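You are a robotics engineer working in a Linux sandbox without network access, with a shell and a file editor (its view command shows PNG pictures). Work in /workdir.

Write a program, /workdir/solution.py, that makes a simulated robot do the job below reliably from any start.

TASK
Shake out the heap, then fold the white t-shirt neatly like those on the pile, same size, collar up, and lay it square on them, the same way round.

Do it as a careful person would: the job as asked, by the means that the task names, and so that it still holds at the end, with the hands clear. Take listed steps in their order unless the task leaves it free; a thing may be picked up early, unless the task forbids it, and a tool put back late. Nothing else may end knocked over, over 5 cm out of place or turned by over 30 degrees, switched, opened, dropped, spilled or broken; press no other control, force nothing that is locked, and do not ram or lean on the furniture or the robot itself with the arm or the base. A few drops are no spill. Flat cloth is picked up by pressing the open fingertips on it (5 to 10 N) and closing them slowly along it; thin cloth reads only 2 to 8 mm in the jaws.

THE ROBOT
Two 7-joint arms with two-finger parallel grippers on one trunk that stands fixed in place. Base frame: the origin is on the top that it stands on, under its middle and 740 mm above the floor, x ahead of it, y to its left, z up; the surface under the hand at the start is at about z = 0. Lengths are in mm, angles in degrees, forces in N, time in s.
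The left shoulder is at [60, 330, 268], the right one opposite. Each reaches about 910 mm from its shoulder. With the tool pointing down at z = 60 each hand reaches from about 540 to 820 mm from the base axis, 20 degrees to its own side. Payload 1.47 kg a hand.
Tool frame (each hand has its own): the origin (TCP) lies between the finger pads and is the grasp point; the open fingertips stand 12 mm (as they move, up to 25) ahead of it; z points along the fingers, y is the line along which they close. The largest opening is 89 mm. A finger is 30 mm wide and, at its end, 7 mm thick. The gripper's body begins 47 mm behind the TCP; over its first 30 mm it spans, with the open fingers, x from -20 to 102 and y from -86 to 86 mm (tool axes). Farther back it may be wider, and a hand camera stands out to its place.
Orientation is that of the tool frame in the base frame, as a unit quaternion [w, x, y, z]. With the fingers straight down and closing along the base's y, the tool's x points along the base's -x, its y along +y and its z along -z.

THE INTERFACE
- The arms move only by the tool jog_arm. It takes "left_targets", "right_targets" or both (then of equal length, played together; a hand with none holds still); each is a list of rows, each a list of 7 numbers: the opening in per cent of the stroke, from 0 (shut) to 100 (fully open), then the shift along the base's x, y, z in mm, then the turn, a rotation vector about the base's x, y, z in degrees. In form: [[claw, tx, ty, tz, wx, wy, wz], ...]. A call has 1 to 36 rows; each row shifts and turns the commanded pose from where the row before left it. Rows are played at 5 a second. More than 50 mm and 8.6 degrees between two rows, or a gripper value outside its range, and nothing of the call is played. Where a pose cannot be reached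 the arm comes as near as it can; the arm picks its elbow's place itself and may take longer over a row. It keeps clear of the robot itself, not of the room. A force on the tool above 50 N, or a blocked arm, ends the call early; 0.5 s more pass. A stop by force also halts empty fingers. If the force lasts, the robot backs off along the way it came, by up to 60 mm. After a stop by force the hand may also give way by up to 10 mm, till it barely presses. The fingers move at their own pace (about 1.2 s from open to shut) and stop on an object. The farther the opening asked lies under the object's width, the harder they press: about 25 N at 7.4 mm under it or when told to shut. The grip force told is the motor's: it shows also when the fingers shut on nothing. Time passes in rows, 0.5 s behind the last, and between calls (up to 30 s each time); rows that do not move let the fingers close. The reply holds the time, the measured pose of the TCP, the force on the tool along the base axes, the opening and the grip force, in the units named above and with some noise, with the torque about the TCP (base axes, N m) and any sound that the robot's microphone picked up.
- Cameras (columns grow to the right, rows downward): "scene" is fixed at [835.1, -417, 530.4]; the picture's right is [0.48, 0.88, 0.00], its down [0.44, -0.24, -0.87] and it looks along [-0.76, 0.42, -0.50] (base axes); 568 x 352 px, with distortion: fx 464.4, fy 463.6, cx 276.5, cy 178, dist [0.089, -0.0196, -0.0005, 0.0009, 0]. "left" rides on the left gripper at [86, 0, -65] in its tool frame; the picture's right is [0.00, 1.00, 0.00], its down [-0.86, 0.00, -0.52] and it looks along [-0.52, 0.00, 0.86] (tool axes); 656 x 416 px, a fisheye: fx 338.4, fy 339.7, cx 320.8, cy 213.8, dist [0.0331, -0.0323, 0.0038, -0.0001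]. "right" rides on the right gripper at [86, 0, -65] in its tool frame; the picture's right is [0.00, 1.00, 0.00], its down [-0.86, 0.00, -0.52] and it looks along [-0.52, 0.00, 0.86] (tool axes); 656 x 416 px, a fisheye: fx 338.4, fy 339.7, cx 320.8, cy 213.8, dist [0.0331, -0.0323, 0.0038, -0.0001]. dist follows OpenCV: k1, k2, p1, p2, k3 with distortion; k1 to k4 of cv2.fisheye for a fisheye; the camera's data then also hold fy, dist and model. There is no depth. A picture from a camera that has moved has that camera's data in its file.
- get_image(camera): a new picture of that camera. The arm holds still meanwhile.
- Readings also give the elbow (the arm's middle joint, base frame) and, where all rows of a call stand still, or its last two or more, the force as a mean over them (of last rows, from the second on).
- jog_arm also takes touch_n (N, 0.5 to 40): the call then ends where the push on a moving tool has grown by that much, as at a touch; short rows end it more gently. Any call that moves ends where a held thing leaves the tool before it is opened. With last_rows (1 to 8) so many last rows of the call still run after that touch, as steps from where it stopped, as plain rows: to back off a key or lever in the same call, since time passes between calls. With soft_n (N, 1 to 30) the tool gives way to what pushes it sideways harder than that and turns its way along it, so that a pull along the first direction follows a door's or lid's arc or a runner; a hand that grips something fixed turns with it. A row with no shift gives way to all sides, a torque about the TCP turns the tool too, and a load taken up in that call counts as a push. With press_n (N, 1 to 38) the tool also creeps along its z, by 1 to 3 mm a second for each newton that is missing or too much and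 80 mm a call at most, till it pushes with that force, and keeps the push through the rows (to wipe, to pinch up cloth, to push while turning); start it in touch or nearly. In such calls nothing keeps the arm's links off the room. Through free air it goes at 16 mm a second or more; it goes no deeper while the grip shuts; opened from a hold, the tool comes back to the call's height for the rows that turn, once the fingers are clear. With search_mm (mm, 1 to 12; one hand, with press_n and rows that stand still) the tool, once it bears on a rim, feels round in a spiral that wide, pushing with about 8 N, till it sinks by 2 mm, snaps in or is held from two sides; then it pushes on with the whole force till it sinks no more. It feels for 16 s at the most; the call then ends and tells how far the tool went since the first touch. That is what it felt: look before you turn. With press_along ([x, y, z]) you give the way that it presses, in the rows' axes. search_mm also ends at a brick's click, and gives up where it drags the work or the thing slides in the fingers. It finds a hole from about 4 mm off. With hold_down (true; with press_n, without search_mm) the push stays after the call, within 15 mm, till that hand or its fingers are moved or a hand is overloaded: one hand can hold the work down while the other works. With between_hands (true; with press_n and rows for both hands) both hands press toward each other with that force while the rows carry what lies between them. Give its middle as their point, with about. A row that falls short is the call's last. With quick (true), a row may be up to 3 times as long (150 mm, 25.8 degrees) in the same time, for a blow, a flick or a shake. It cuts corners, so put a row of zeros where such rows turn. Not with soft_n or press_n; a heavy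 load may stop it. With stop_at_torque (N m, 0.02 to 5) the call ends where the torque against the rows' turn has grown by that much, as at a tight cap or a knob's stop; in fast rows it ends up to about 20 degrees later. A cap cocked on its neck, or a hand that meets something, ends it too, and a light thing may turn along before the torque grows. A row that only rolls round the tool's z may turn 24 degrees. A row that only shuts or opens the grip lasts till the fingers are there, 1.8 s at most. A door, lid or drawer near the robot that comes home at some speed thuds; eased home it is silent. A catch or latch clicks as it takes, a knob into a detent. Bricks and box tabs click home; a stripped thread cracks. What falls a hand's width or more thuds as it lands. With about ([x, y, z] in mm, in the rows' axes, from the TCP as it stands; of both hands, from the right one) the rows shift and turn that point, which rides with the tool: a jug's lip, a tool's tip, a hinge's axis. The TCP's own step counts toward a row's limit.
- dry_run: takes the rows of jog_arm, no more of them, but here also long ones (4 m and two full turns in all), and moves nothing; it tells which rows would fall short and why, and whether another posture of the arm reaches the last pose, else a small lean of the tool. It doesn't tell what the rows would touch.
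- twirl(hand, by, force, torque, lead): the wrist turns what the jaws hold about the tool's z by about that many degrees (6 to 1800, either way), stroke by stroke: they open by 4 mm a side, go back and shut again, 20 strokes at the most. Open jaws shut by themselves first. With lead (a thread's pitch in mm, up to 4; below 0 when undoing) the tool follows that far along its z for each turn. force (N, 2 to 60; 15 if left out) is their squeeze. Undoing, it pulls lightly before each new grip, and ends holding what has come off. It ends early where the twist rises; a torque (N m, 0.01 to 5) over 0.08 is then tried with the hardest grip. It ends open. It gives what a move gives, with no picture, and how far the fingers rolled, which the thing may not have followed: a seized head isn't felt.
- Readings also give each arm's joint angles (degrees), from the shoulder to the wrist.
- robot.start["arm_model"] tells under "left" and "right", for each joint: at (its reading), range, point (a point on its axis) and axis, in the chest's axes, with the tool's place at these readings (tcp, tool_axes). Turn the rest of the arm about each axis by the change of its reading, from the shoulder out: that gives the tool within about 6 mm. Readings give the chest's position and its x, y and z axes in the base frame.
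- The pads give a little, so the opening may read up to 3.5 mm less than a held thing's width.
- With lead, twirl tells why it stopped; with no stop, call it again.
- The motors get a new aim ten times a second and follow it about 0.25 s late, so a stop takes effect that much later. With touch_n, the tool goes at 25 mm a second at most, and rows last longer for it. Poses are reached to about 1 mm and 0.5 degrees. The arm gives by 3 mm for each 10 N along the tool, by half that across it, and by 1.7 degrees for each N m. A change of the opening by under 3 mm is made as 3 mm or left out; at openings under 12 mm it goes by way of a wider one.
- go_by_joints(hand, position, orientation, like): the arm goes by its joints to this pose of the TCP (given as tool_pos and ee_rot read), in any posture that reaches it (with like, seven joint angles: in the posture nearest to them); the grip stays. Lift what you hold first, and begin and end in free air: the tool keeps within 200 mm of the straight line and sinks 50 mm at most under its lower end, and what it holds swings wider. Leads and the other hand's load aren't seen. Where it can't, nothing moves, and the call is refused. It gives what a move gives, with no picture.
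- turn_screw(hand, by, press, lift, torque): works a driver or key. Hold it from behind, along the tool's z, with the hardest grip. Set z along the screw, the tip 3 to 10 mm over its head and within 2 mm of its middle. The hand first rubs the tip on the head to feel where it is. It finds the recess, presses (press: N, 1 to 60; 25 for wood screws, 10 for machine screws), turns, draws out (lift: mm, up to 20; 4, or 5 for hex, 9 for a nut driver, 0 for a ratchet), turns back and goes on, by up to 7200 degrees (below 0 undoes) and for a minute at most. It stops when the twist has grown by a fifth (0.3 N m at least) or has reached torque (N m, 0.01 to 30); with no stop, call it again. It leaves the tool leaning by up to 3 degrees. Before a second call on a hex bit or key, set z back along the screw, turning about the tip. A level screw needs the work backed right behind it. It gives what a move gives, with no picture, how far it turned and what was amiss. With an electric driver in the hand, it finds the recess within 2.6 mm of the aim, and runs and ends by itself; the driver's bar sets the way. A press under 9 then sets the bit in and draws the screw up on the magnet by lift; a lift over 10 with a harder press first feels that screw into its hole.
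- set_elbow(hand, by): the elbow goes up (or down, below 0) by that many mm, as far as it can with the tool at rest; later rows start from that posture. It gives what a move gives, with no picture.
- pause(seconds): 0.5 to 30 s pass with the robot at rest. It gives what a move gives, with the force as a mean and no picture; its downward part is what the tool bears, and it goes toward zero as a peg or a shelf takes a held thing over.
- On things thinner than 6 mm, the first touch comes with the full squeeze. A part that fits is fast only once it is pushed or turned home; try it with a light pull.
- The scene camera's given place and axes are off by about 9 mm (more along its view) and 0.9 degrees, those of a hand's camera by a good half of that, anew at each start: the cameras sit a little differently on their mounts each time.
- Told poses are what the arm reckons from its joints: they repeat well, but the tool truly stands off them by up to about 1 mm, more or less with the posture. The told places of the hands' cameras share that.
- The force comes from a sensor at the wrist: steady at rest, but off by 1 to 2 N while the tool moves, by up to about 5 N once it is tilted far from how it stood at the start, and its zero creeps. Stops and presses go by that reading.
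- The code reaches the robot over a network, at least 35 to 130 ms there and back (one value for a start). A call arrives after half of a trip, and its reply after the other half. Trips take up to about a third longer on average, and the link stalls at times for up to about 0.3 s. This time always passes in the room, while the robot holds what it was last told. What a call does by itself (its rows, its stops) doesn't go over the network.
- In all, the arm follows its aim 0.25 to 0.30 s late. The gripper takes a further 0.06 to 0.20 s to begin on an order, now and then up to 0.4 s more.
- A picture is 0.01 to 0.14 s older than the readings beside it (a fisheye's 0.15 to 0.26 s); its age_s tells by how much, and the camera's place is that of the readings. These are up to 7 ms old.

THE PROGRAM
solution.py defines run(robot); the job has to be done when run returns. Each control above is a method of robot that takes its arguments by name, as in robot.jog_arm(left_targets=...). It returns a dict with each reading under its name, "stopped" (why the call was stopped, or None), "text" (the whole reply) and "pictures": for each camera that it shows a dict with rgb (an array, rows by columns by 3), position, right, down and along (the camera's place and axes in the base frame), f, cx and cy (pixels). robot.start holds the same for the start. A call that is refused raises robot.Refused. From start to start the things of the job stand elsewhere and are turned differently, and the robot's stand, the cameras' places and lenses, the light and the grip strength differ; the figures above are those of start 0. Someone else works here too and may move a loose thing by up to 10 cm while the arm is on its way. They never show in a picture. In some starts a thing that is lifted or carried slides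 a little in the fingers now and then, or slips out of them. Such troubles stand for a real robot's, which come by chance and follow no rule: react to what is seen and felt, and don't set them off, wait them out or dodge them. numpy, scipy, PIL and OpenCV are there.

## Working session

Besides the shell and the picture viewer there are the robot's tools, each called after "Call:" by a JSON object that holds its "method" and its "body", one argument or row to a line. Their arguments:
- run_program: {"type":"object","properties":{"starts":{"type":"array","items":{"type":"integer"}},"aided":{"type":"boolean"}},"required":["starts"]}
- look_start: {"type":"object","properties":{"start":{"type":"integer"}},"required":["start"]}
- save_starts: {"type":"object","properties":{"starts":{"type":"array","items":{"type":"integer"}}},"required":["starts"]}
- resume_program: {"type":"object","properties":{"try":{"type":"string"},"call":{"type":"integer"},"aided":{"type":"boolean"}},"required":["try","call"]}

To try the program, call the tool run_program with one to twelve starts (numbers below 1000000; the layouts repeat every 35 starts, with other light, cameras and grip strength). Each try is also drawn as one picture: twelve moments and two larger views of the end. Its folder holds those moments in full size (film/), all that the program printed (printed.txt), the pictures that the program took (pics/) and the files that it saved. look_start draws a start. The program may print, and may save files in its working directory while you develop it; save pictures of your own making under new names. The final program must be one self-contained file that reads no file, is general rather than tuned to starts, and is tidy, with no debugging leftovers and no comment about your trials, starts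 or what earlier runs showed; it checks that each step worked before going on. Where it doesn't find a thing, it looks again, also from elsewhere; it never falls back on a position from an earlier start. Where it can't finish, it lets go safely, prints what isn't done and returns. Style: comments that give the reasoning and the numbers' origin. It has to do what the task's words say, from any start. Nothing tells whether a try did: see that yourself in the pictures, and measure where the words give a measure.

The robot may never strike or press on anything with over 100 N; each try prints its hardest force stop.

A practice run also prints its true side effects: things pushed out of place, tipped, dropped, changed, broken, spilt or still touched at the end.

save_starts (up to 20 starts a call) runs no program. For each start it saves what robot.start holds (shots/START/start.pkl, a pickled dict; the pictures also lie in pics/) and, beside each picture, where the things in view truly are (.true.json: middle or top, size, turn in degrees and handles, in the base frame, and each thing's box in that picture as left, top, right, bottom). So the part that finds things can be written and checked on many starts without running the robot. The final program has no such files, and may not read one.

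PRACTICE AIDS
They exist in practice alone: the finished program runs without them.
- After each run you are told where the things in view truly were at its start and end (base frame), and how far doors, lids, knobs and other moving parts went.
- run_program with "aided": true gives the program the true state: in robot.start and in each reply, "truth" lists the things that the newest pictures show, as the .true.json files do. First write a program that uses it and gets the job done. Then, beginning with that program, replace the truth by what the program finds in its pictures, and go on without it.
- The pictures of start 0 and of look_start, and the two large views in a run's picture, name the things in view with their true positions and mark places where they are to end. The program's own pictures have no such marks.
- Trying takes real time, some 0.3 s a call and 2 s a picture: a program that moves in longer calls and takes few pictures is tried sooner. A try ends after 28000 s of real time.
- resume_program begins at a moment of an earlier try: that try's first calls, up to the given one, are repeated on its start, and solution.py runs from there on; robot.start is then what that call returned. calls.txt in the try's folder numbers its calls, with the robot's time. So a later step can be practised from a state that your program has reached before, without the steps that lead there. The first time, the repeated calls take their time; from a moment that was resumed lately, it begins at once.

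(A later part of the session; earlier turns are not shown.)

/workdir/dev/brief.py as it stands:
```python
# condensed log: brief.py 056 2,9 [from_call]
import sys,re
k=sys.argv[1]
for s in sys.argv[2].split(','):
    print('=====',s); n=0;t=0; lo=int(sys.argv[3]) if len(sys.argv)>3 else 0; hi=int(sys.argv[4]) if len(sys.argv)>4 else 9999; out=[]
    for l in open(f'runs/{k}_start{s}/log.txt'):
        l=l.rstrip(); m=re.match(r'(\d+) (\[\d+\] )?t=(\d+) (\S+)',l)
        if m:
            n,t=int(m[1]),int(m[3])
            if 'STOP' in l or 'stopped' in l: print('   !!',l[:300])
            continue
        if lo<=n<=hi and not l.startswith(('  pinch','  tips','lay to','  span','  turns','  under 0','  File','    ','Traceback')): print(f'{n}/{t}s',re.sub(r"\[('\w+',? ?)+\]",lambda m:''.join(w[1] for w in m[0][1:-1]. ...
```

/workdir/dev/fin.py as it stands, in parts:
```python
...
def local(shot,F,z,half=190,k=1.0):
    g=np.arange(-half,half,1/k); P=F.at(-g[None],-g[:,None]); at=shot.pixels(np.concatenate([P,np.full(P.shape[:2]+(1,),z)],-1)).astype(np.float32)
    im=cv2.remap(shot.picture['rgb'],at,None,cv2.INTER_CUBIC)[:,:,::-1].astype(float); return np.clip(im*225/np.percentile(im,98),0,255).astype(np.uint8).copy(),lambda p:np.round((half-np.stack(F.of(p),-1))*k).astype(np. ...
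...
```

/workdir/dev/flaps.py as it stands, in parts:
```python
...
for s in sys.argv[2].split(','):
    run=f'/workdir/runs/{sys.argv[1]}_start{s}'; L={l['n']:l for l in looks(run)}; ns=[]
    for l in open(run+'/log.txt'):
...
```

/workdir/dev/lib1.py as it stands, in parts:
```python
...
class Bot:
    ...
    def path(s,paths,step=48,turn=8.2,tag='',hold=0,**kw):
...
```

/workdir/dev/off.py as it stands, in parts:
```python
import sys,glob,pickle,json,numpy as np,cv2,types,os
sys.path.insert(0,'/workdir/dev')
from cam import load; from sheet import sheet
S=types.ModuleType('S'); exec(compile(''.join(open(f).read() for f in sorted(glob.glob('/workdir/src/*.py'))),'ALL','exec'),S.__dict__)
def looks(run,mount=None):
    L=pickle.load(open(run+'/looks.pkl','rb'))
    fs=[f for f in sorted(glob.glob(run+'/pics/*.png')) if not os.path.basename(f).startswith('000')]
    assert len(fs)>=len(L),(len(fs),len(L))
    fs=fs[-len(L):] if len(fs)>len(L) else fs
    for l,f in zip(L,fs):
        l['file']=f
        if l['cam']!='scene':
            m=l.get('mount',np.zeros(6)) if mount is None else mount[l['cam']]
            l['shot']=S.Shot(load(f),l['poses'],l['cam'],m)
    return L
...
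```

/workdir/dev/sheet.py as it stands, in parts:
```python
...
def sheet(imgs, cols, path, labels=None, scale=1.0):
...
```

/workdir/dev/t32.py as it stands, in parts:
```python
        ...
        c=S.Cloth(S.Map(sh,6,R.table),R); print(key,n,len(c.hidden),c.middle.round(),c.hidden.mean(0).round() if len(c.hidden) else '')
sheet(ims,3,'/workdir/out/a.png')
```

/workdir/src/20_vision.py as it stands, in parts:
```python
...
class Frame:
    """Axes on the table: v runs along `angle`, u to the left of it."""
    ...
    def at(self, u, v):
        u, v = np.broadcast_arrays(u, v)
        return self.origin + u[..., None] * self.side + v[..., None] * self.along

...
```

```bash
cd /workdir; export OMP_NUM_THREADS=1 OPENBLAS_NUM_THREADS=1; python3 dev/brief.py 066 117,123,125,129,131 | grep -v "calib" | cut -c1-190
```

```text
===== 117
17/28s surveyed [425,-366] 180.09 201.0 223.0 walls [(-180, 169), (180, 180)]
18/28s state 0.42 []
32/59s state 0.49 d
50/98s state 0.65 ds
69/142s state 0.97 dss
69/142s hem [459,261] 186.37 face_up None ink 0 4 15
69/142s   by hem_laying True turns True
87/213s state 0.96 dssh
87/213s    flat? 10.75 26.81 8.4 [-6,-18]
87/213s hem [327,-172] 78.69 face_up False ink 0 4 15
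87/213s   by hem_laying True turns False
103/247s state 0.99 dsshh
103/247s    flat? 6.35 9.28 7.91 [-5,-11]
103/247s   ease 1.54 best 9.76
104/247s flap 1 [198,373,167,24] 97.5
118/276s one flap: stray 6.0 neck -0.93 other side [169,176]
118/276s flap -1 [232,373,161,22] 97.73
131/304s strip [192,197,199,201,199,199,199,201,204] neck -3.35 len 485.11
144/332s   folded [384,214] 79.78 203.0 245.0 ends [124,133] ink 0  widths [203,204,206,206,202,198,199,188,194]
158/361s   folded [378,147] 261.12 208.0 243.0 ends [129,122] ink 369 [7,-51] widths [203,197,201,208,208,212,209,214,209]
158/361s   p67 209.0 244.8 box 219.96 253.74 out [3,8,7,2] fill 0.91 rough 24.99
160/364s stack 7.16 7.16
174/398s   folded [444,-360] 187.62 217.0 231.0 ends [128,119] ink 396 [6,-52] widths [213,213,217,221,219,215,215,209,217]
174/398s   p67 217.8 238.0 box 235.17 252.1 out [2,15,10,4] fill 0.86 rough 13.98
174/398s   off [2,19,-13,27] turn 6.53 [-6,-18]
174/398s TROUBLE Traceback (most recent call last):
174/398s <run_path>.Trouble: its width is off, something sticks out, it does not lie square on the pile
174/398s 
178/404s state 0.61 []
195/438s state 0.58 d
209/474s state 0.61 dd
227/514s state 0.62 dds
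242/558s state 0.98 ddss
242/558s hem [506,214] 170.94 face_up None ink 0 4 15
242/558s   by hem_laying True turns True
260/602s state 0.99 ddssh
260/602s    flat? 16.73 17.25 -2.86 [5,-18]
260/602s hem [327,-166] 79.5 face_up False ink 0 4 15
260/602s   by hem_laying True turns False
276/641s state 0.95 ddsshh
276/641s    flat? 13.13 21.19 5.83 [5,-27]
276/641s hem [341,-172] 80.59 face_up False ink 0 4 15
276/641s   by hem_laying True turns False
292/679s state 0.99 ddsshhh
292/679s    flat? 11.54 12.68 9.19 [2,-19]
292/679s hem [334,-170] 80.0 face_up False ink 0 4 15
292/679s   by hem_laying True turns False
307/714s state 0.99 ddsshhhh
307/714s    flat? 7.71 8.79 6.39 [4,-7]
307/714s   ease -0.09 best 9.76
308/714s flap 1 [200,335,167,21] 96.5
321/744s one flap: stray 5.0 neck 13.99 other side [166,169]
321/744s flap -1 [194,370,160,15] 93.0
334/770s strip [182,186,187,182,178,179,174,176,176] neck 2.04 len 476.51
348/803s   folded [379,217] 84.12 180.0 242.0 ends [120,126] ink 0  widths [180,178,178,180,180,182,182,176,180]
362/838s   folded [374,154] 265.75 183.0 237.0 ends [123,124] ink 357 [2,-41] widths [176,176,173,180,183,185,187,194,192]
362/838s   p67 185.8 241.6 box 195.77 244.25 out [7,3,1,1] fill 0.91 rough 25.18
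364/841s stack 0.6 0.6
377/874s   folded [433,-367] 180.99 193.0 224.0 ends [114,123] ink 391 [0,-26] widths [185,183,185,189,193,197,197,199,198]
377/874s   p67 196.0 231.8 box 201.87 242.44 out [2,4,9,1] fill 0.9 rough 7.82
377/874s   off [-3,-2,-2,8] turn 0.32 [0,-7]
===== 123
17/28s surveyed [369,-487] 163.2 203.0 225.0 walls [(179, 224), (180, 238)]
18/28s state 0.42 []
29/49s state 0.38 []
43/84s state 0.57 d
59/120s state 0.94 ds
59/120s hem [208,36] -0.06 face_up None ink 0 12 23
59/120s   by hem_laying True turns False
80/193s state 0.98 dsh
80/193s    flat? 5.31 15.88 8.03 [-6,-1]
80/193s hem [284,192] 279.25 face_up True ink 353 12 23
80/193s   by hem_laying True turns True
97/230s state 0.96 dshh
97/230s    flat? 10.4 15.97 16.99 [-3,-18]
97/230s   ease -2.6 best 2.06
98/230s flap 1 [234,378,157,25] 98.5
111/259s one flap: stray 3.0 neck 5.25 other side [158,168]
111/259s flap -1 [217,383,153,21] 97.19
124/286s strip [193,197,201,199,199,199,199,199,199] neck 4.59 len 489.11
136/316s strip [189,204,207,205,203,203,203,201,197] neck 5.16 len 479.35
149/344s   folded [341,165] 92.27 209.0 222.0 ends [130,123] ink 0  widths [207,211,209,209,211,209,203,201,193]
163/377s   folded [335,182] 270.94 207.0 234.0 ends [107,113] ink 339 [0,-31] widths [203,203,201,205,210,211,213,208,190]
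163/377s   p67 208.0 235.8 box 212.43 244.36 out [3,2,7,2] fill 0.92 rough 18.33
165/380s stack -1.47 -1.47
180/420s   folded [364,-494] 163.2 216.0 232.0 ends [111,115] ink 381 [-1,-28] widths [210,216,217,218,216,217,211,206,190]
180/420s   p67 216.0 233.0 box 218.96 249.29 out [1,2,12,4] fill 0.9 rough 13.42
180/420s   off [13,-4,7,0] turn -1.37 [8,2]
===== 125
17/27s surveyed [438,-454] 178.09 202.0 225.0 walls [(-179, 173), (180, 188)]
18/27s state 0.42 []
32/59s state 0.63 d
53/99s state 0.93 ds
53/99s hem [459,221] 177.2 face_up None ink 22 17 24
53/99s   by hem_laying True turns True
74/170s state 0.99 dsh
74/170s    flat? 7.72 11.8 11.54 [-4,-5]
74/170s   ease -2.64 best 9.19
75/170s flap 1 [213,385,166,27] 98.0
88/199s one flap: stray 14.0 neck -1.7 other side [157,171]
88/199s flap -1 [245,356,151,14] 98.43
101/229s strip [200,199,200,202,202,200,198,198,204] neck -15.02 len 487.02
113/251s strip [200,201,205,207,201,201,197,194,202] neck -13.63 len 477.79
127/280s   folded [346,128] 99.22 206.0 226.0 ends [140,129] ink 0  widths [206,204,204,206,205,208,206,178,193]
141/311s   folded [324,216] 276.11 217.0 238.0 ends [121,126] ink 357 [11,-42] widths [200,201,202,206,218,220,225,222,208]
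141/311s   p67 218.8 241.0 box 226.06 249.08 out [4,3,7,2] fill 0.89 rough 26.6
143/314s stack 1.59 1.59
159/355s   folded [449,-459] 178.68 229.0 230.0 ends [122,123] ink 452 [8,-43] widths [217,219,223,229,235,235,229,221,213]
159/355s   p67 231.0 236.0 box 234.86 247.9 out [3,1,11,1] fill 0.9 rough 15.38
159/355s   off [19,4,-5,12] turn -0.54 [7,-12]
159/355s TROUBLE Traceback (most recent call last):
159/355s <run_path>.Trouble: its width is off
159/355s 
163/362s state 0.6 []
180/401s state 0.53 d
198/439s state 0.67 ds
215/483s state 0.64 dss
234/528s state 0.97 dsss
234/528s hem [458,176] 176.23 face_up None ink 0 17 24
234/528s   by hem_laying True turns True
252/570s state 0.98 dsssh
252/570s    flat? 7.6 10.02 11.95 [-1,-7]
252/570s   ease -2.39 best 9.19
253/570s flap 1 [207,362,162,29] 97.5
266/598s one flap: stray 16.0 neck -11.19 other side [167,185]
266/598s flap -1 [257,356,163,14] 100.3
279/631s strip [192,198,198,204,203,201,196,196,196] neck -23.18 len 488.08
279/631s TROUBLE  run
279/631s <run_path>.Trouble: the sides are not folded in evenly
279/631s 
282/635s state 0.71 []
296/665s state 0.51 d
314/704s state 0.58 ds
335/746s state 0.96 dss
335/746s hem [515,274] 195.72 face_up None ink 0 17 24
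335/746s   by hem_laying True turns True
355/786s state 0.98 dssh
355/786s    flat? 8.2 10.22 5.7 [-8,6]
355/786s hem [395,-242] 92.31 face_up True ink 385 17 24
355/786s   by hem_laying True turns True
374/823s state 0.96 dsshh
374/823s    flat? 8.11 10.46 10.23 [3,-8]
374/823s   ease -0.47 best 9.19
375/823s flap 1 [197,385,161,22] 97.5
388/853s one flap: stray 6.0 neck 15.18 other side [168,172]
388/853s flap -1 [194,385,163,24] 93.7
401/880s strip [185,188,192,192,193,191,190,186,189] neck 10.57 len 485.79
416/910s   folded [400,-174] -78.0 199.0 244.0 ends [120,125] ink 0  widths [193,196,200,200,199,198,199,196,194]
430/942s   folded [378,-116] 103.69 202.0 228.0 ends [109,118] ink 383 [3,-29] widths [191,193,190,196,202,206,211,210,180]
430/942s   p67 205.6 234.8 box 212.35 242.95 out [4,3,6,2] fill 0.89 rough 16.18
432/946s stack -0.15 -0.15
447/983s   folded [419,-456] 178.61 209.0 222.0 ends [106,114] ink 434 [2,-25] widths [197,203,208,207,209,211,209,210,200]
447/983s   p67 209.0 227.8 box 215.31 237.22 out [1,5,8,1] fill 0.91 rough 15.52
447/983s   off [4,1,20,-21] turn -0.3 [4,18]
462/1018s   folded [424,-453] 178.05 212.0 220.0 ends [112,121] ink 432 [2,-19] widths [203,211,211,214,215,217,211,204,193]
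462/1018s   p67 212.8 223.8 box 216.35 237.18 out [1,3,8,6] fill 0.91 rough 14.42
462/1018s   off [3,2,12,-15] turn -0.86 [1,14]
===== 129
17/28s surveyed [482,-445] 183.63 200.0 223.0 walls [(180, 124), (180, 136)]
18/28s state 0.41 []
32/64s state 0.47 d
48/101s state 0.7 ds
68/145s state 0.65 dss
86/184s state 0.63 dsss
102/221s state 0.75 dssss
122/262s state 0.96 dsssss
122/262s hem [491,58] 163.52 face_up None ink 176 23 24
122/262s   by hem_laying True turns True
141/333s state 0.97 dsssssh
141/333s    flat? 8.37 11.78 9.38 [-10,-11]
141/333s   ease 0.08 best 10.1
142/333s flap 1 [198,374,163,19] 97.0
155/361s one flap: stray 7.0 neck -6.34 other side [163,171]
155/361s flap -1 [223,384,164,22] 98.58
168/388s strip [191,196,201,202,205,205,205,209,209] neck -7.06 len 485.42
184/422s   folded [429,131] 69.67 212.0 228.0 ends [129,118] ink 0  widths [210,211,211,213,214,216,207,202,203]
201/458s   folded [470,221] 257.3 214.0 232.0 ends [111,104] ink 352 [11,-31] widths [207,210,210,214,217,217,212,206,187]
201/458s   p67 214.0 232.0 box 218.0 237.95 out [2,2,3,3] fill 0.92 rough 24.88
203/462s stack 0.51 0.51
218/497s   folded [473,-444] 185.47 224.0 234.0 ends [115,100] ink 380 [8,-28] widths [224,226,224,226,224,218,212,208,189]
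218/497s   p67 224.0 236.0 box 228.3 249.58 out [1,3,12,2] fill 0.89 rough 18.24
218/497s   off [7,13,17,-6] turn 0.62 [-2,10]
===== 131
17/27s surveyed [443,-377] 178.52 201.0 224.0 walls [(-180, 174), (180, 186)]
18/27s state 0.41 []
36/65s state 0.51 d
54/106s state 0.65 ds
70/145s state 0.61 dss
86/183s state 0.68 dsss
107/226s state 0.97 dssss
107/226s hem [477,161] 168.7 face_up None ink 109 6 19
107/226s   by hem_laying True turns True
125/298s state 0.99 dssssh
125/298s    flat? 6.73 8.12 12.07 [-9,-2]
125/298s hem [342,-188] 79.63 face_up True ink 300 6 19
125/298s   by hem_laying True turns True
137/323s state 0.97 dssssh
137/323s    flat? 7.85 10.03 9.21 [-8,-1]
137/323s hem [343,-198] 79.69 face_up True ink 302 6 19
137/323s   by hem_laying True turns True
153/359s state 0.97 dsssshh
153/359s    flat? 6.83 9.45 8.65 [-1,-11]
153/359s   ease -3.73 best 9.76
154/359s flap 1 [207,383,169,16] 97.5
167/388s one flap: stray 6.0 neck 10.1 other side [178,174]
167/388s flap -1 [232,353,171,14] 94.98
180/412s strip [196,196,195,196,200,201,197,194,196] neck 3.33 len 486.81
194/440s strip [198,194,198,200,202,202,197,196,196] neck 3.28 len 481.68
208/466s strip [200,198,200,200,202,202,198,196,196] neck 2.74 len 481.76
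221/496s   folded [387,-120] -95.2 200.0 247.0 ends [125,123] ink 0  widths [200,199,198,196,200,199,200,194,192]
234/526s   folded [387,-54] 83.4 202.0 234.0 ends [124,113] ink 328 [-2,-30] widths [196,196,198,200,202,203,208,207,178]
234/526s   p67 202.8 235.8 box 213.5 251.38 out [3,8,14,1] fill 0.87 rough 12.68
236/529s stack 3.78 3.78
249/556s   folded [397,-39] 86.53 203.0 225.0 ends [118,115] ink 327 [-2,-24] widths [197,198,197,200,203,208,213,216,207]
249/556s   p67 208.0 227.0 box 220.99 242.58 out [3,10,14,2] fill 0.86 rough 16.15
251/559s stack 4.23 4.23
267/602s   folded [441,-367] 183.2 212.0 223.0 ends [116,119] ink 387 [-7,-27] widths [201,209,211,212,213,213,212,215,208]
267/602s   p67 214.0 229.8 box 223.24 242.17 out [3,6,9,4] fill 0.88 rough 11.36
267/602s   off [-4,22,8,1] turn 3.72 [-9,3]
281/639s   folded [432,-372] 182.64 217.0 227.0 ends [116,113] ink 378 [-7,-25] widths [206,215,217,219,219,217,217,219,205]
281/639s   p67 221.8 230.0 box 227.64 248.43 out [2,3,12,7] fill 0.86 rough 11.93
281/639s   off [4,20,15,-9] turn 3.15 [-4,11]
```

```bash
cd /workdir; export OMP_NUM_THREADS=1 OPENBLAS_NUM_THREADS=1; python3 dev/brief.py 066 134,137,135,132 | grep -v "calib" | cut -c1-190
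```

```text
===== 134
17/27s surveyed [439,-408] 186.29 200.0 223.0 walls [(-180, 168), (180, 178)]
18/27s state 0.4 []
32/60s state 0.45 d
51/102s state 0.99 ds
51/102s hem [499,144] 172.9 face_up None ink 68 13 23
51/102s   by hem_laying True turns True
68/169s state 0.99 dsh
68/169s    flat? 3.67 4.83 8.66 [-2,-7]
68/169s hem [383,240] 269.95 face_up True ink 381 13 23
68/169s   by hem_laying True turns True
   !! 77 [1101] t=187 shake<lay L[221,248,535,206,-7,1] w1.9 F[0,0,-1] e26 R[541,246,532,180,36,48] w0.0 F[1,0,0] e13 stopped in row 6 (right hand): the held thing left the tool; the command
77/187s TROUBLE ~~~^^^^^^^^^^^^^
77/187s <run_path>.Slipped: the shirt slipped out of a hand
77/187s 
86/204s state 0.52 []
100/234s state 0.36 d
119/274s state 0.78 ds
140/323s state 0.63 dss
157/362s state 0.99 dsss
157/362s hem [488,116] 167.52 face_up None ink 13 13 23
157/362s   by hem_laying True turns True
175/402s state 1.0 dsssh
175/402s    flat? 6.38 8.09 5.26 [-10,-10]
175/402s hem [385,243] 272.11 face_up True ink 360 13 23
175/402s   by hem_laying True turns True
193/439s state 0.99 dssshh
193/439s    flat? 4.82 6.18 8.13 [-4,-2]
193/439s   ease -1.74 best 12.67
194/439s flap 1 [207,385,168,21] 97.0
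208/468s one flap: stray 6.0 neck 2.59 other side [170,166]
208/468s flap -1 [195,385,164,21] 96.35
221/495s strip [201,200,199,195,192,192,189,191,189] neck -3.19 len 482.75
235/523s   folded [370,154] 98.05 197.0 233.0 ends [119,126] ink 0  widths [193,192,195,194,199,198,199,197,198]
249/552s   folded [360,157] 278.48 199.0 234.0 ends [117,118] ink 367 [-7,-27] widths [191,191,189,193,199,206,207,213,211]
249/552s   p67 206.0 234.0 box 216.0 244.55 out [4,6,9,2] fill 0.89 rough 14.95
251/555s stack 5.03 5.03
265/590s   folded [440,-418] 185.21 205.0 225.0 ends [124,117] ink 428 [-6,-14] widths [197,198,198,198,205,209,212,210,218]
265/590s   p67 209.0 229.8 box 217.11 239.01 out [3,5,7,2] fill 0.9 rough 11.45
265/590s   off [8,0,4,-1] turn -2.08 [8,-1]
===== 137
17/26s surveyed [338,-465] 163.48 202.0 224.0 walls [(180, 223), (180, 234)]
18/26s state 0.41 []
32/59s state 0.51 d
49/97s state 0.57 ds
68/141s state 0.98 dss
68/141s hem [197,72] 354.21 face_up None ink 0 12 24
68/141s   by hem_laying True turns False
86/208s state 0.98 dssh
86/208s    flat? 5.93 8.28 4.71 [-5,-5]
86/208s hem [392,-218] 99.05 face_up True ink 321 12 24
86/208s   by hem_laying True turns True
103/243s state 0.98 dsshh
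103/243s    flat? 15.56 24.8 9.84 [-10,-38]
103/243s hem [395,247] 260.98 face_up False ink 0 12 24
103/243s   by hem_laying True turns False
121/289s state 0.97 dsshhh
121/289s    flat? 14.09 16.01 9.16 [-12,-14]
121/289s hem [348,-157] 90.8 face_up False ink 0 12 24
121/289s   by hem_laying True turns False
137/326s state 0.98 dsshhhh
137/326s    flat? 11.36 14.59 9.07 [-10,-13]
137/326s   ease -6.79 best 3.5
138/326s flap 1 [172,382,167,26] 98.0
151/354s one flap: stray 11.0 neck 11.04 other side [171,165]
151/354s flap -1 [180,385,168,19] 95.24
164/381s strip [192,198,203,202,201,198,197,197,190] neck 11.94 len 487.49
176/404s strip [191,200,202,203,201,201,198,199,193] neck 11.51 len 479.72
190/436s   folded [314,164] 107.83 203.0 240.0 ends [123,129] ink 0  widths [203,201,202,205,205,203,201,197,180]
203/465s   folded [305,177] 282.38 193.0 234.0 ends [118,112] ink 298 [14,-35] widths [193,196,191,193,194,194,195,202,189]
203/465s   p67 196.8 236.0 box 211.12 243.71 out [8,7,3,5] fill 0.89 rough 22.7
205/469s stack -4.72 -4.72
221/509s   folded [349,-468] 166.17 203.0 230.0 ends [115,107] ink 374 [15,-37] widths [209,207,207,205,203,201,201,199,188]
221/509s   p67 207.0 232.8 box 214.7 240.3 out [1,7,6,1] fill 0.91 rough 19.22
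221/509s   off [5,5,-8,12] turn 1.5 [2,-11]
===== 135
19/28s surveyed [334,433] -44.89 200.0 224.0 walls [(-45, 526), (180, 320)]
20/28s state 0.39 []
37/63s state 0.51 d
56/115s state 0.59 ds
77/179s state 0.66 dss
96/243s state 0.95 dsss
96/243s hem [509,55] 126.51 face_up None ink 0 4 12
96/243s   by hem_laying True turns True
114/313s state 0.99 dsssh
114/313s    flat? 8.82 12.39 14.17 [-22,-11]
114/313s hem [226,-173] 49.35 face_up False ink 0 4 12
114/313s   by hem_laying True turns False
134/356s state 1.0 dssshh
134/356s    flat? 7.99 9.57 15.01 [-9,-14]
134/356s   ease -23.8 best -21.02
135/356s flap 1 [243,367,170,19] 97.0
148/387s one flap: stray 3.0 neck 1.21 other side [164,168]
148/387s flap -1 [171,351,159,24] 96.7
164/415s strip [186,193,196,198,193,190,188,185,191] neck -2.76 len 486.09
181/450s   folded [492,127] 50.2 196.0 230.0 ends [120,130] ink 0  widths [196,197,196,198,197,194,194,186,184]
197/486s   folded [506,151] 230.71 194.0 235.0 ends [116,118] ink 376 [-1,-29] widths [191,187,185,189,195,198,194,207,199]
197/486s   p67 197.8 235.0 box 209.39 242.88 out [8,3,7,1] fill 0.9 rough 21.48
199/490s stack None -23.8
216/527s   folded [248,46] 300.96 211.0 231.0 ends [106,109] ink 374 [-7,-23] widths [195,197,203,207,213,213,211,209,200]
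216/527s   p67 210.0 232.8 box 215.74 246.26 out [4,2,12,2] fill 0.89 rough 14.89
218/530s stack 2.07 2.07
234/568s   folded [340,429] -46.06 217.0 230.0 ends [108,120] ink 422 [-6,-26] widths [199,206,215,225,222,218,214,211,207]
234/568s   p67 217.0 233.0 box 225.71 242.62 out [8,1,9,0] fill 0.9 rough 22.62
234/568s   off [10,7,16,-11] turn -1.82 [-1,13]
===== 132
19/28s surveyed [329,454] -47.13 199.0 224.0 walls [(-45, 522), (180, 320)]
22/32s state 0.39 []
36/66s state 0.64 d
53/115s state 0.97 ds
53/115s    flat? 6.52 12.38 -25.18 [8,-3]
53/115s hem [113,79] 340.87 face_up False ink 0 11 17
76/194s state 0.67 dss
98/250s state 0.99 dsss
98/250s hem [488,191] 215.97 face_up None ink 316 11 17
98/250s   by hem_laying True turns False
114/288s state 0.99 dsssh
114/288s    flat? 9.21 11.64 9.15 [2,-9]
114/288s hem [573,148] 199.14 face_up True ink 351 11 17
114/288s   by hem_laying True turns True
136/334s state 0.99 dssshh
136/334s    flat? 5.94 8.64 9.63 [-7,-4]
136/334s   ease -inf best -24.73
136/334s hem [333,-168] 90.96 face_up False ink 0 10 17
136/334s   by hem_laying True turns False
157/378s state 0.99 dssshhh
157/378s    flat? 6.11 8.12 15.19 [-6,-2]
157/378s   ease -34.65 best -24.73
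158/378s flap 1 [208,385,168,19] 96.5
160/386s REFUSED go_by_joints gt it found no way there; nothing moved
161/389s REFUSED go_by_joints gt it found no way there; nothing moved
164/394s REFUSED go_by_joints gt it found no way there; nothing moved
165/396s REFUSED go_by_joints gt it found no way there; nothing moved
168/401s REFUSED go_by_joints gt it found no way there; nothing moved
169/402s REFUSED go_by_joints gt it found no way there; nothing moved
171/407s TROUBLE  line 1898, in fold_side
171/407s <run_path>.Trouble: no clear way for the arms
171/407s 
178/419s state 0.99 []
178/419s    flat? 5.98 7.93 15.06 [-6,-2]
178/419s   ease -34.65 best -24.73
179/419s flap 1 [210,385,167,19] 96.5
193/450s one flap: stray 5.0 neck 0.97 other side [166,168]
193/450s flap -1 [184,379,159,25] 96.26
207/476s strip [187,188,191,188,188,184,185,183,187] neck -4.01 len 488.83
223/512s   folded [485,166] 54.46 196.0 234.0 ends [132,131] ink 0  widths [188,195,195,197,197,198,198,183,191]
238/545s   folded [493,185] 232.13 208.0 239.0 ends [124,125] ink 312 [-4,-47] widths [186,189,195,203,206,213,213,214,202]
238/545s   p67 209.8 243.0 box 216.98 248.39 out [2,5,3,2] fill 0.9 rough 27.3
240/548s stack None -34.65
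254/576s   folded [486,182] 236.28 205.0 233.0 ends [112,130] ink 316 [-5,-42] widths [188,190,199,203,205,208,209,211,202]
254/576s   p67 207.0 234.0 box 211.9 248.03 out [2,3,14,0] fill 0.9 rough 30.47
256/579s stack None -40.57
271/616s   folded [244,81] 315.46 215.0 239.0 ends [116,118] ink 356 [-8,-56] widths [197,209,213,215,215,216,217,211,205]
271/616s   p67 216.0 241.8 box 216.77 243.9 out [0,1,1,1] fill 0.95 rough 27.82
273/620s stack -7.4 -7.4
287/658s   under 124
287/658s   folded [311,478] -51.86 188.0 210.0 ends [98,125] ink 0  widths [109,148,165,177,188,201,215,210,147]
287/658s TROUBLE Traceback (most recent call last):
287/658s <run_path>.Trouble: the front of the shirt is not on top
287/658s 
291/666s state 0.55 []
307/698s state 0.63 d
324/754s state 0.73 ds
345/826s state 0.97 dss
345/826s hem [152,55] 341.25 face_up None ink 0 10 17
345/826s   by hem_laying True turns True
365/866s state 0.99 dssh
365/866s    flat? 9.99 13.09 -4.52 [-7,-12]
365/866s   ease -27.62 best -24.73
366/866s flap 1 [226,352,164,16] 97.0
380/901s one flap: stray 7.0 neck -2.57 other side [166,170]
380/901s flap -1 [197,381,164,13] 97.64
395/934s strip [189,192,200,201,200,204,205,208,211] neck 3.45 len 477.41
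411/969s   folded [241,8] -160.72 210.0 232.0 ends [138,136] ink 0  widths [206,204,209,209,211,210,209,200,199]
429/1010s   folded [296,22] 15.93 219.0 230.0 ends [118,132] ink 329 [2,-40] widths [209,219,219,222,223,220,217,215,207]
429/1010s   p67 220.0 235.6 box 223.89 257.73 out [1,2,15,7] fill 0.88 rough 22.23
431/1014s stack -8.73 -8.73
445/1045s   folded [308,21] 15.86 215.0 227.0 ends [107,132] ink 318 [2,-33] widths [204,216,215,217,219,217,214,213,210]
445/1045s   p67 216.0 230.8 box 223.62 254.6 out [5,2,18,5] fill 0.86 rough 19.44
447/1049s stack -6.19 -6.19
461/1084s   under 96
461/1084s   folded [314,472] -50.23 220.0 219.0 ends [107,132] ink 389 [1,-26] widths [214,221,220,220,220,218,212,208,202]
461/1084s   p67 220.0 228.4 box 223.07 252.32 out [2,2,18,6] fill 0.86 rough 15.1
461/1084s   off [11,5,-10,13] turn -3.79 [1,-19]
```

```bash
cd /workdir; export OMP_NUM_THREADS=1 OPENBLAS_NUM_THREADS=1; cat > dev/fin2.py <<'E'
# un-aided results: fin2.py 066 117:424,-369,90 ...   (grey's true middle and turn from the run's reply)
import sys; sys.path.insert(0,'/workdir/dev')
from off import *; from fin import local
ims=[]
for a in sys.argv[2:]:
    s,t=a.split(':'); x,y,yaw=map(float,t.split(',')); run=f'/workdir/runs/{sys.argv[1]}_start{s}'; F=S.Frame([x,y],yaw+90)
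    if os.path.exists(run+'/looks.pkl'): shot=looks(run)[-1]['shot']
    else:
        from unl import last_shot; shot=last_shot(run)
    im,to=local(shot,F,56,160,1.2)
    cv2.polylines(im,[to(F.at(np.array([-1,1,1,-1])*107.5,np.array([-1,-1,1,1])*122))],True,(0,0,255),1); cv2.putText(im,s,(2,14),0,.5,(0,255,255),1); ims.append(im)
sheet(ims,5,'/workdir/out/a.png')
E
python3 dev/fin2.py 066 117:424,-369,90 123:367,-487,74 125:435,-452,88 129:481,-446,94 131:442,-376,88 134:438,-409,97 137:337,-465,74 135:333,437,-135 132:329,457,-137
```

```text
(no output)
```

View /workdir/out/a.png

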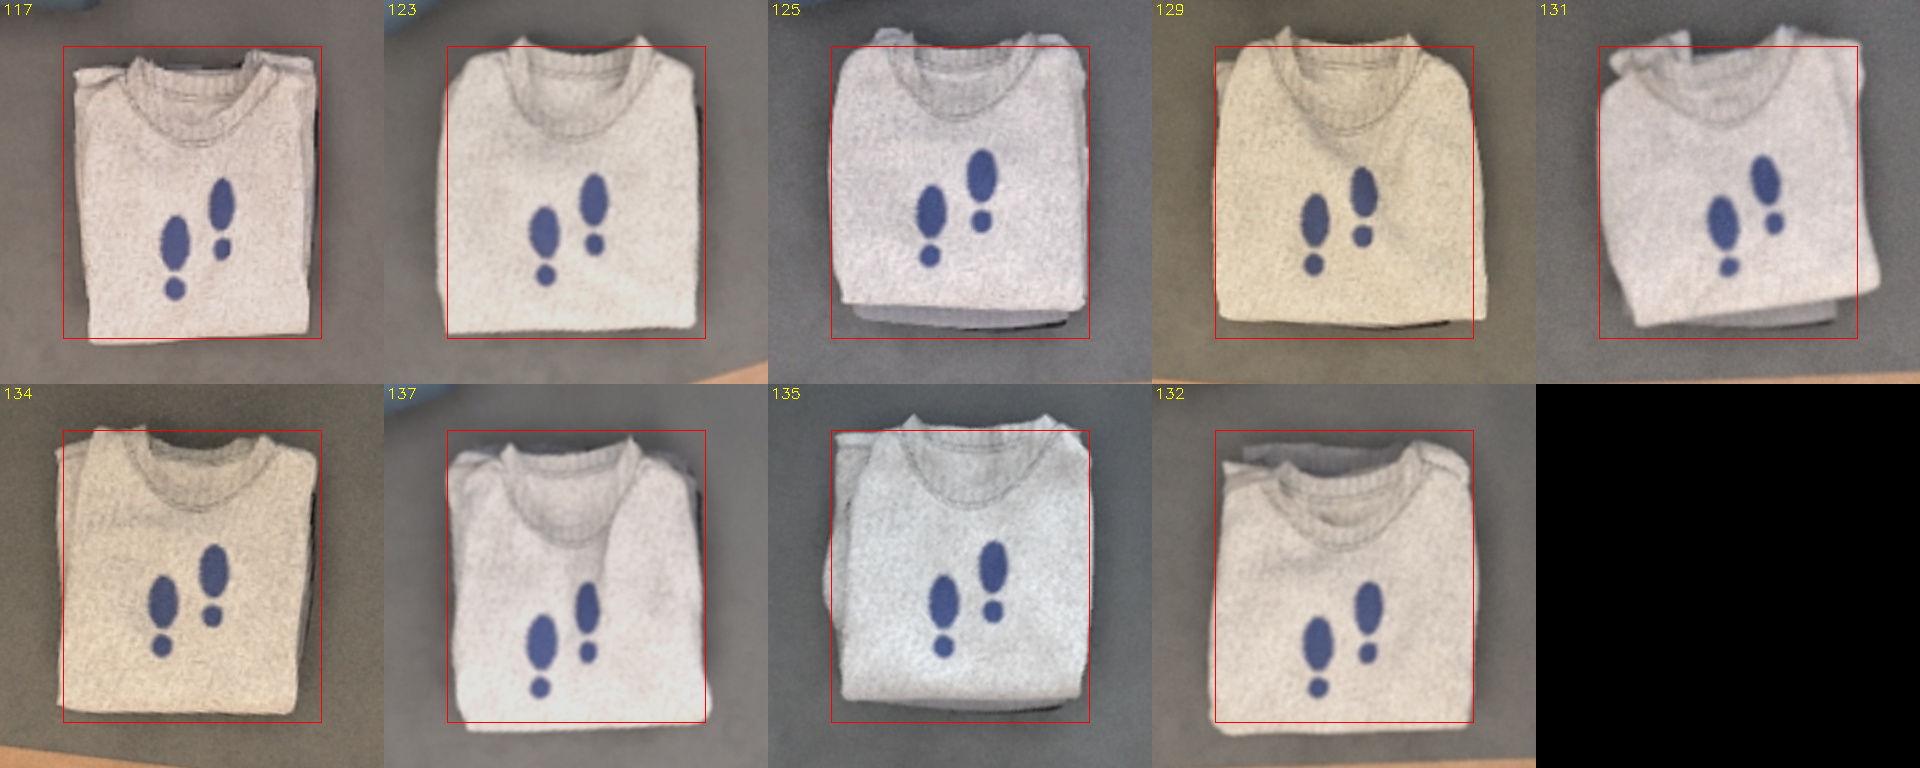

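```bash
cd /workdir; ls src; wc -l src/*; cat dev/var.py; cat dev/mk.sh
```

```text
10_base.py
20_vision.py
30_room.py
35_cloth.py
40_model.py
45_plans.py
50_arms.py
70_job.py
80_run.py
    53 src/10_base.py
   147 src/20_vision.py
   216 src/30_room.py
   240 src/35_cloth.py
   214 src/40_model.py
   483 src/45_plans.py
   156 src/50_arms.py
   485 src/70_job.py
    23 src/80_run.py
  2017 total

PATIENCE=800
_look=Job.look
def _look2(self,*a):
    if self.arms.reading['time']>(1300 if a else 1100): raise GiveUp('dev cut')
    return _look(self,*a)
Job.look=_look2
#!/bin/sh
cd /workdir; cat src/*.py dev/logp.py "$@" > solution.py; python3 -m py_compile solution.py
```

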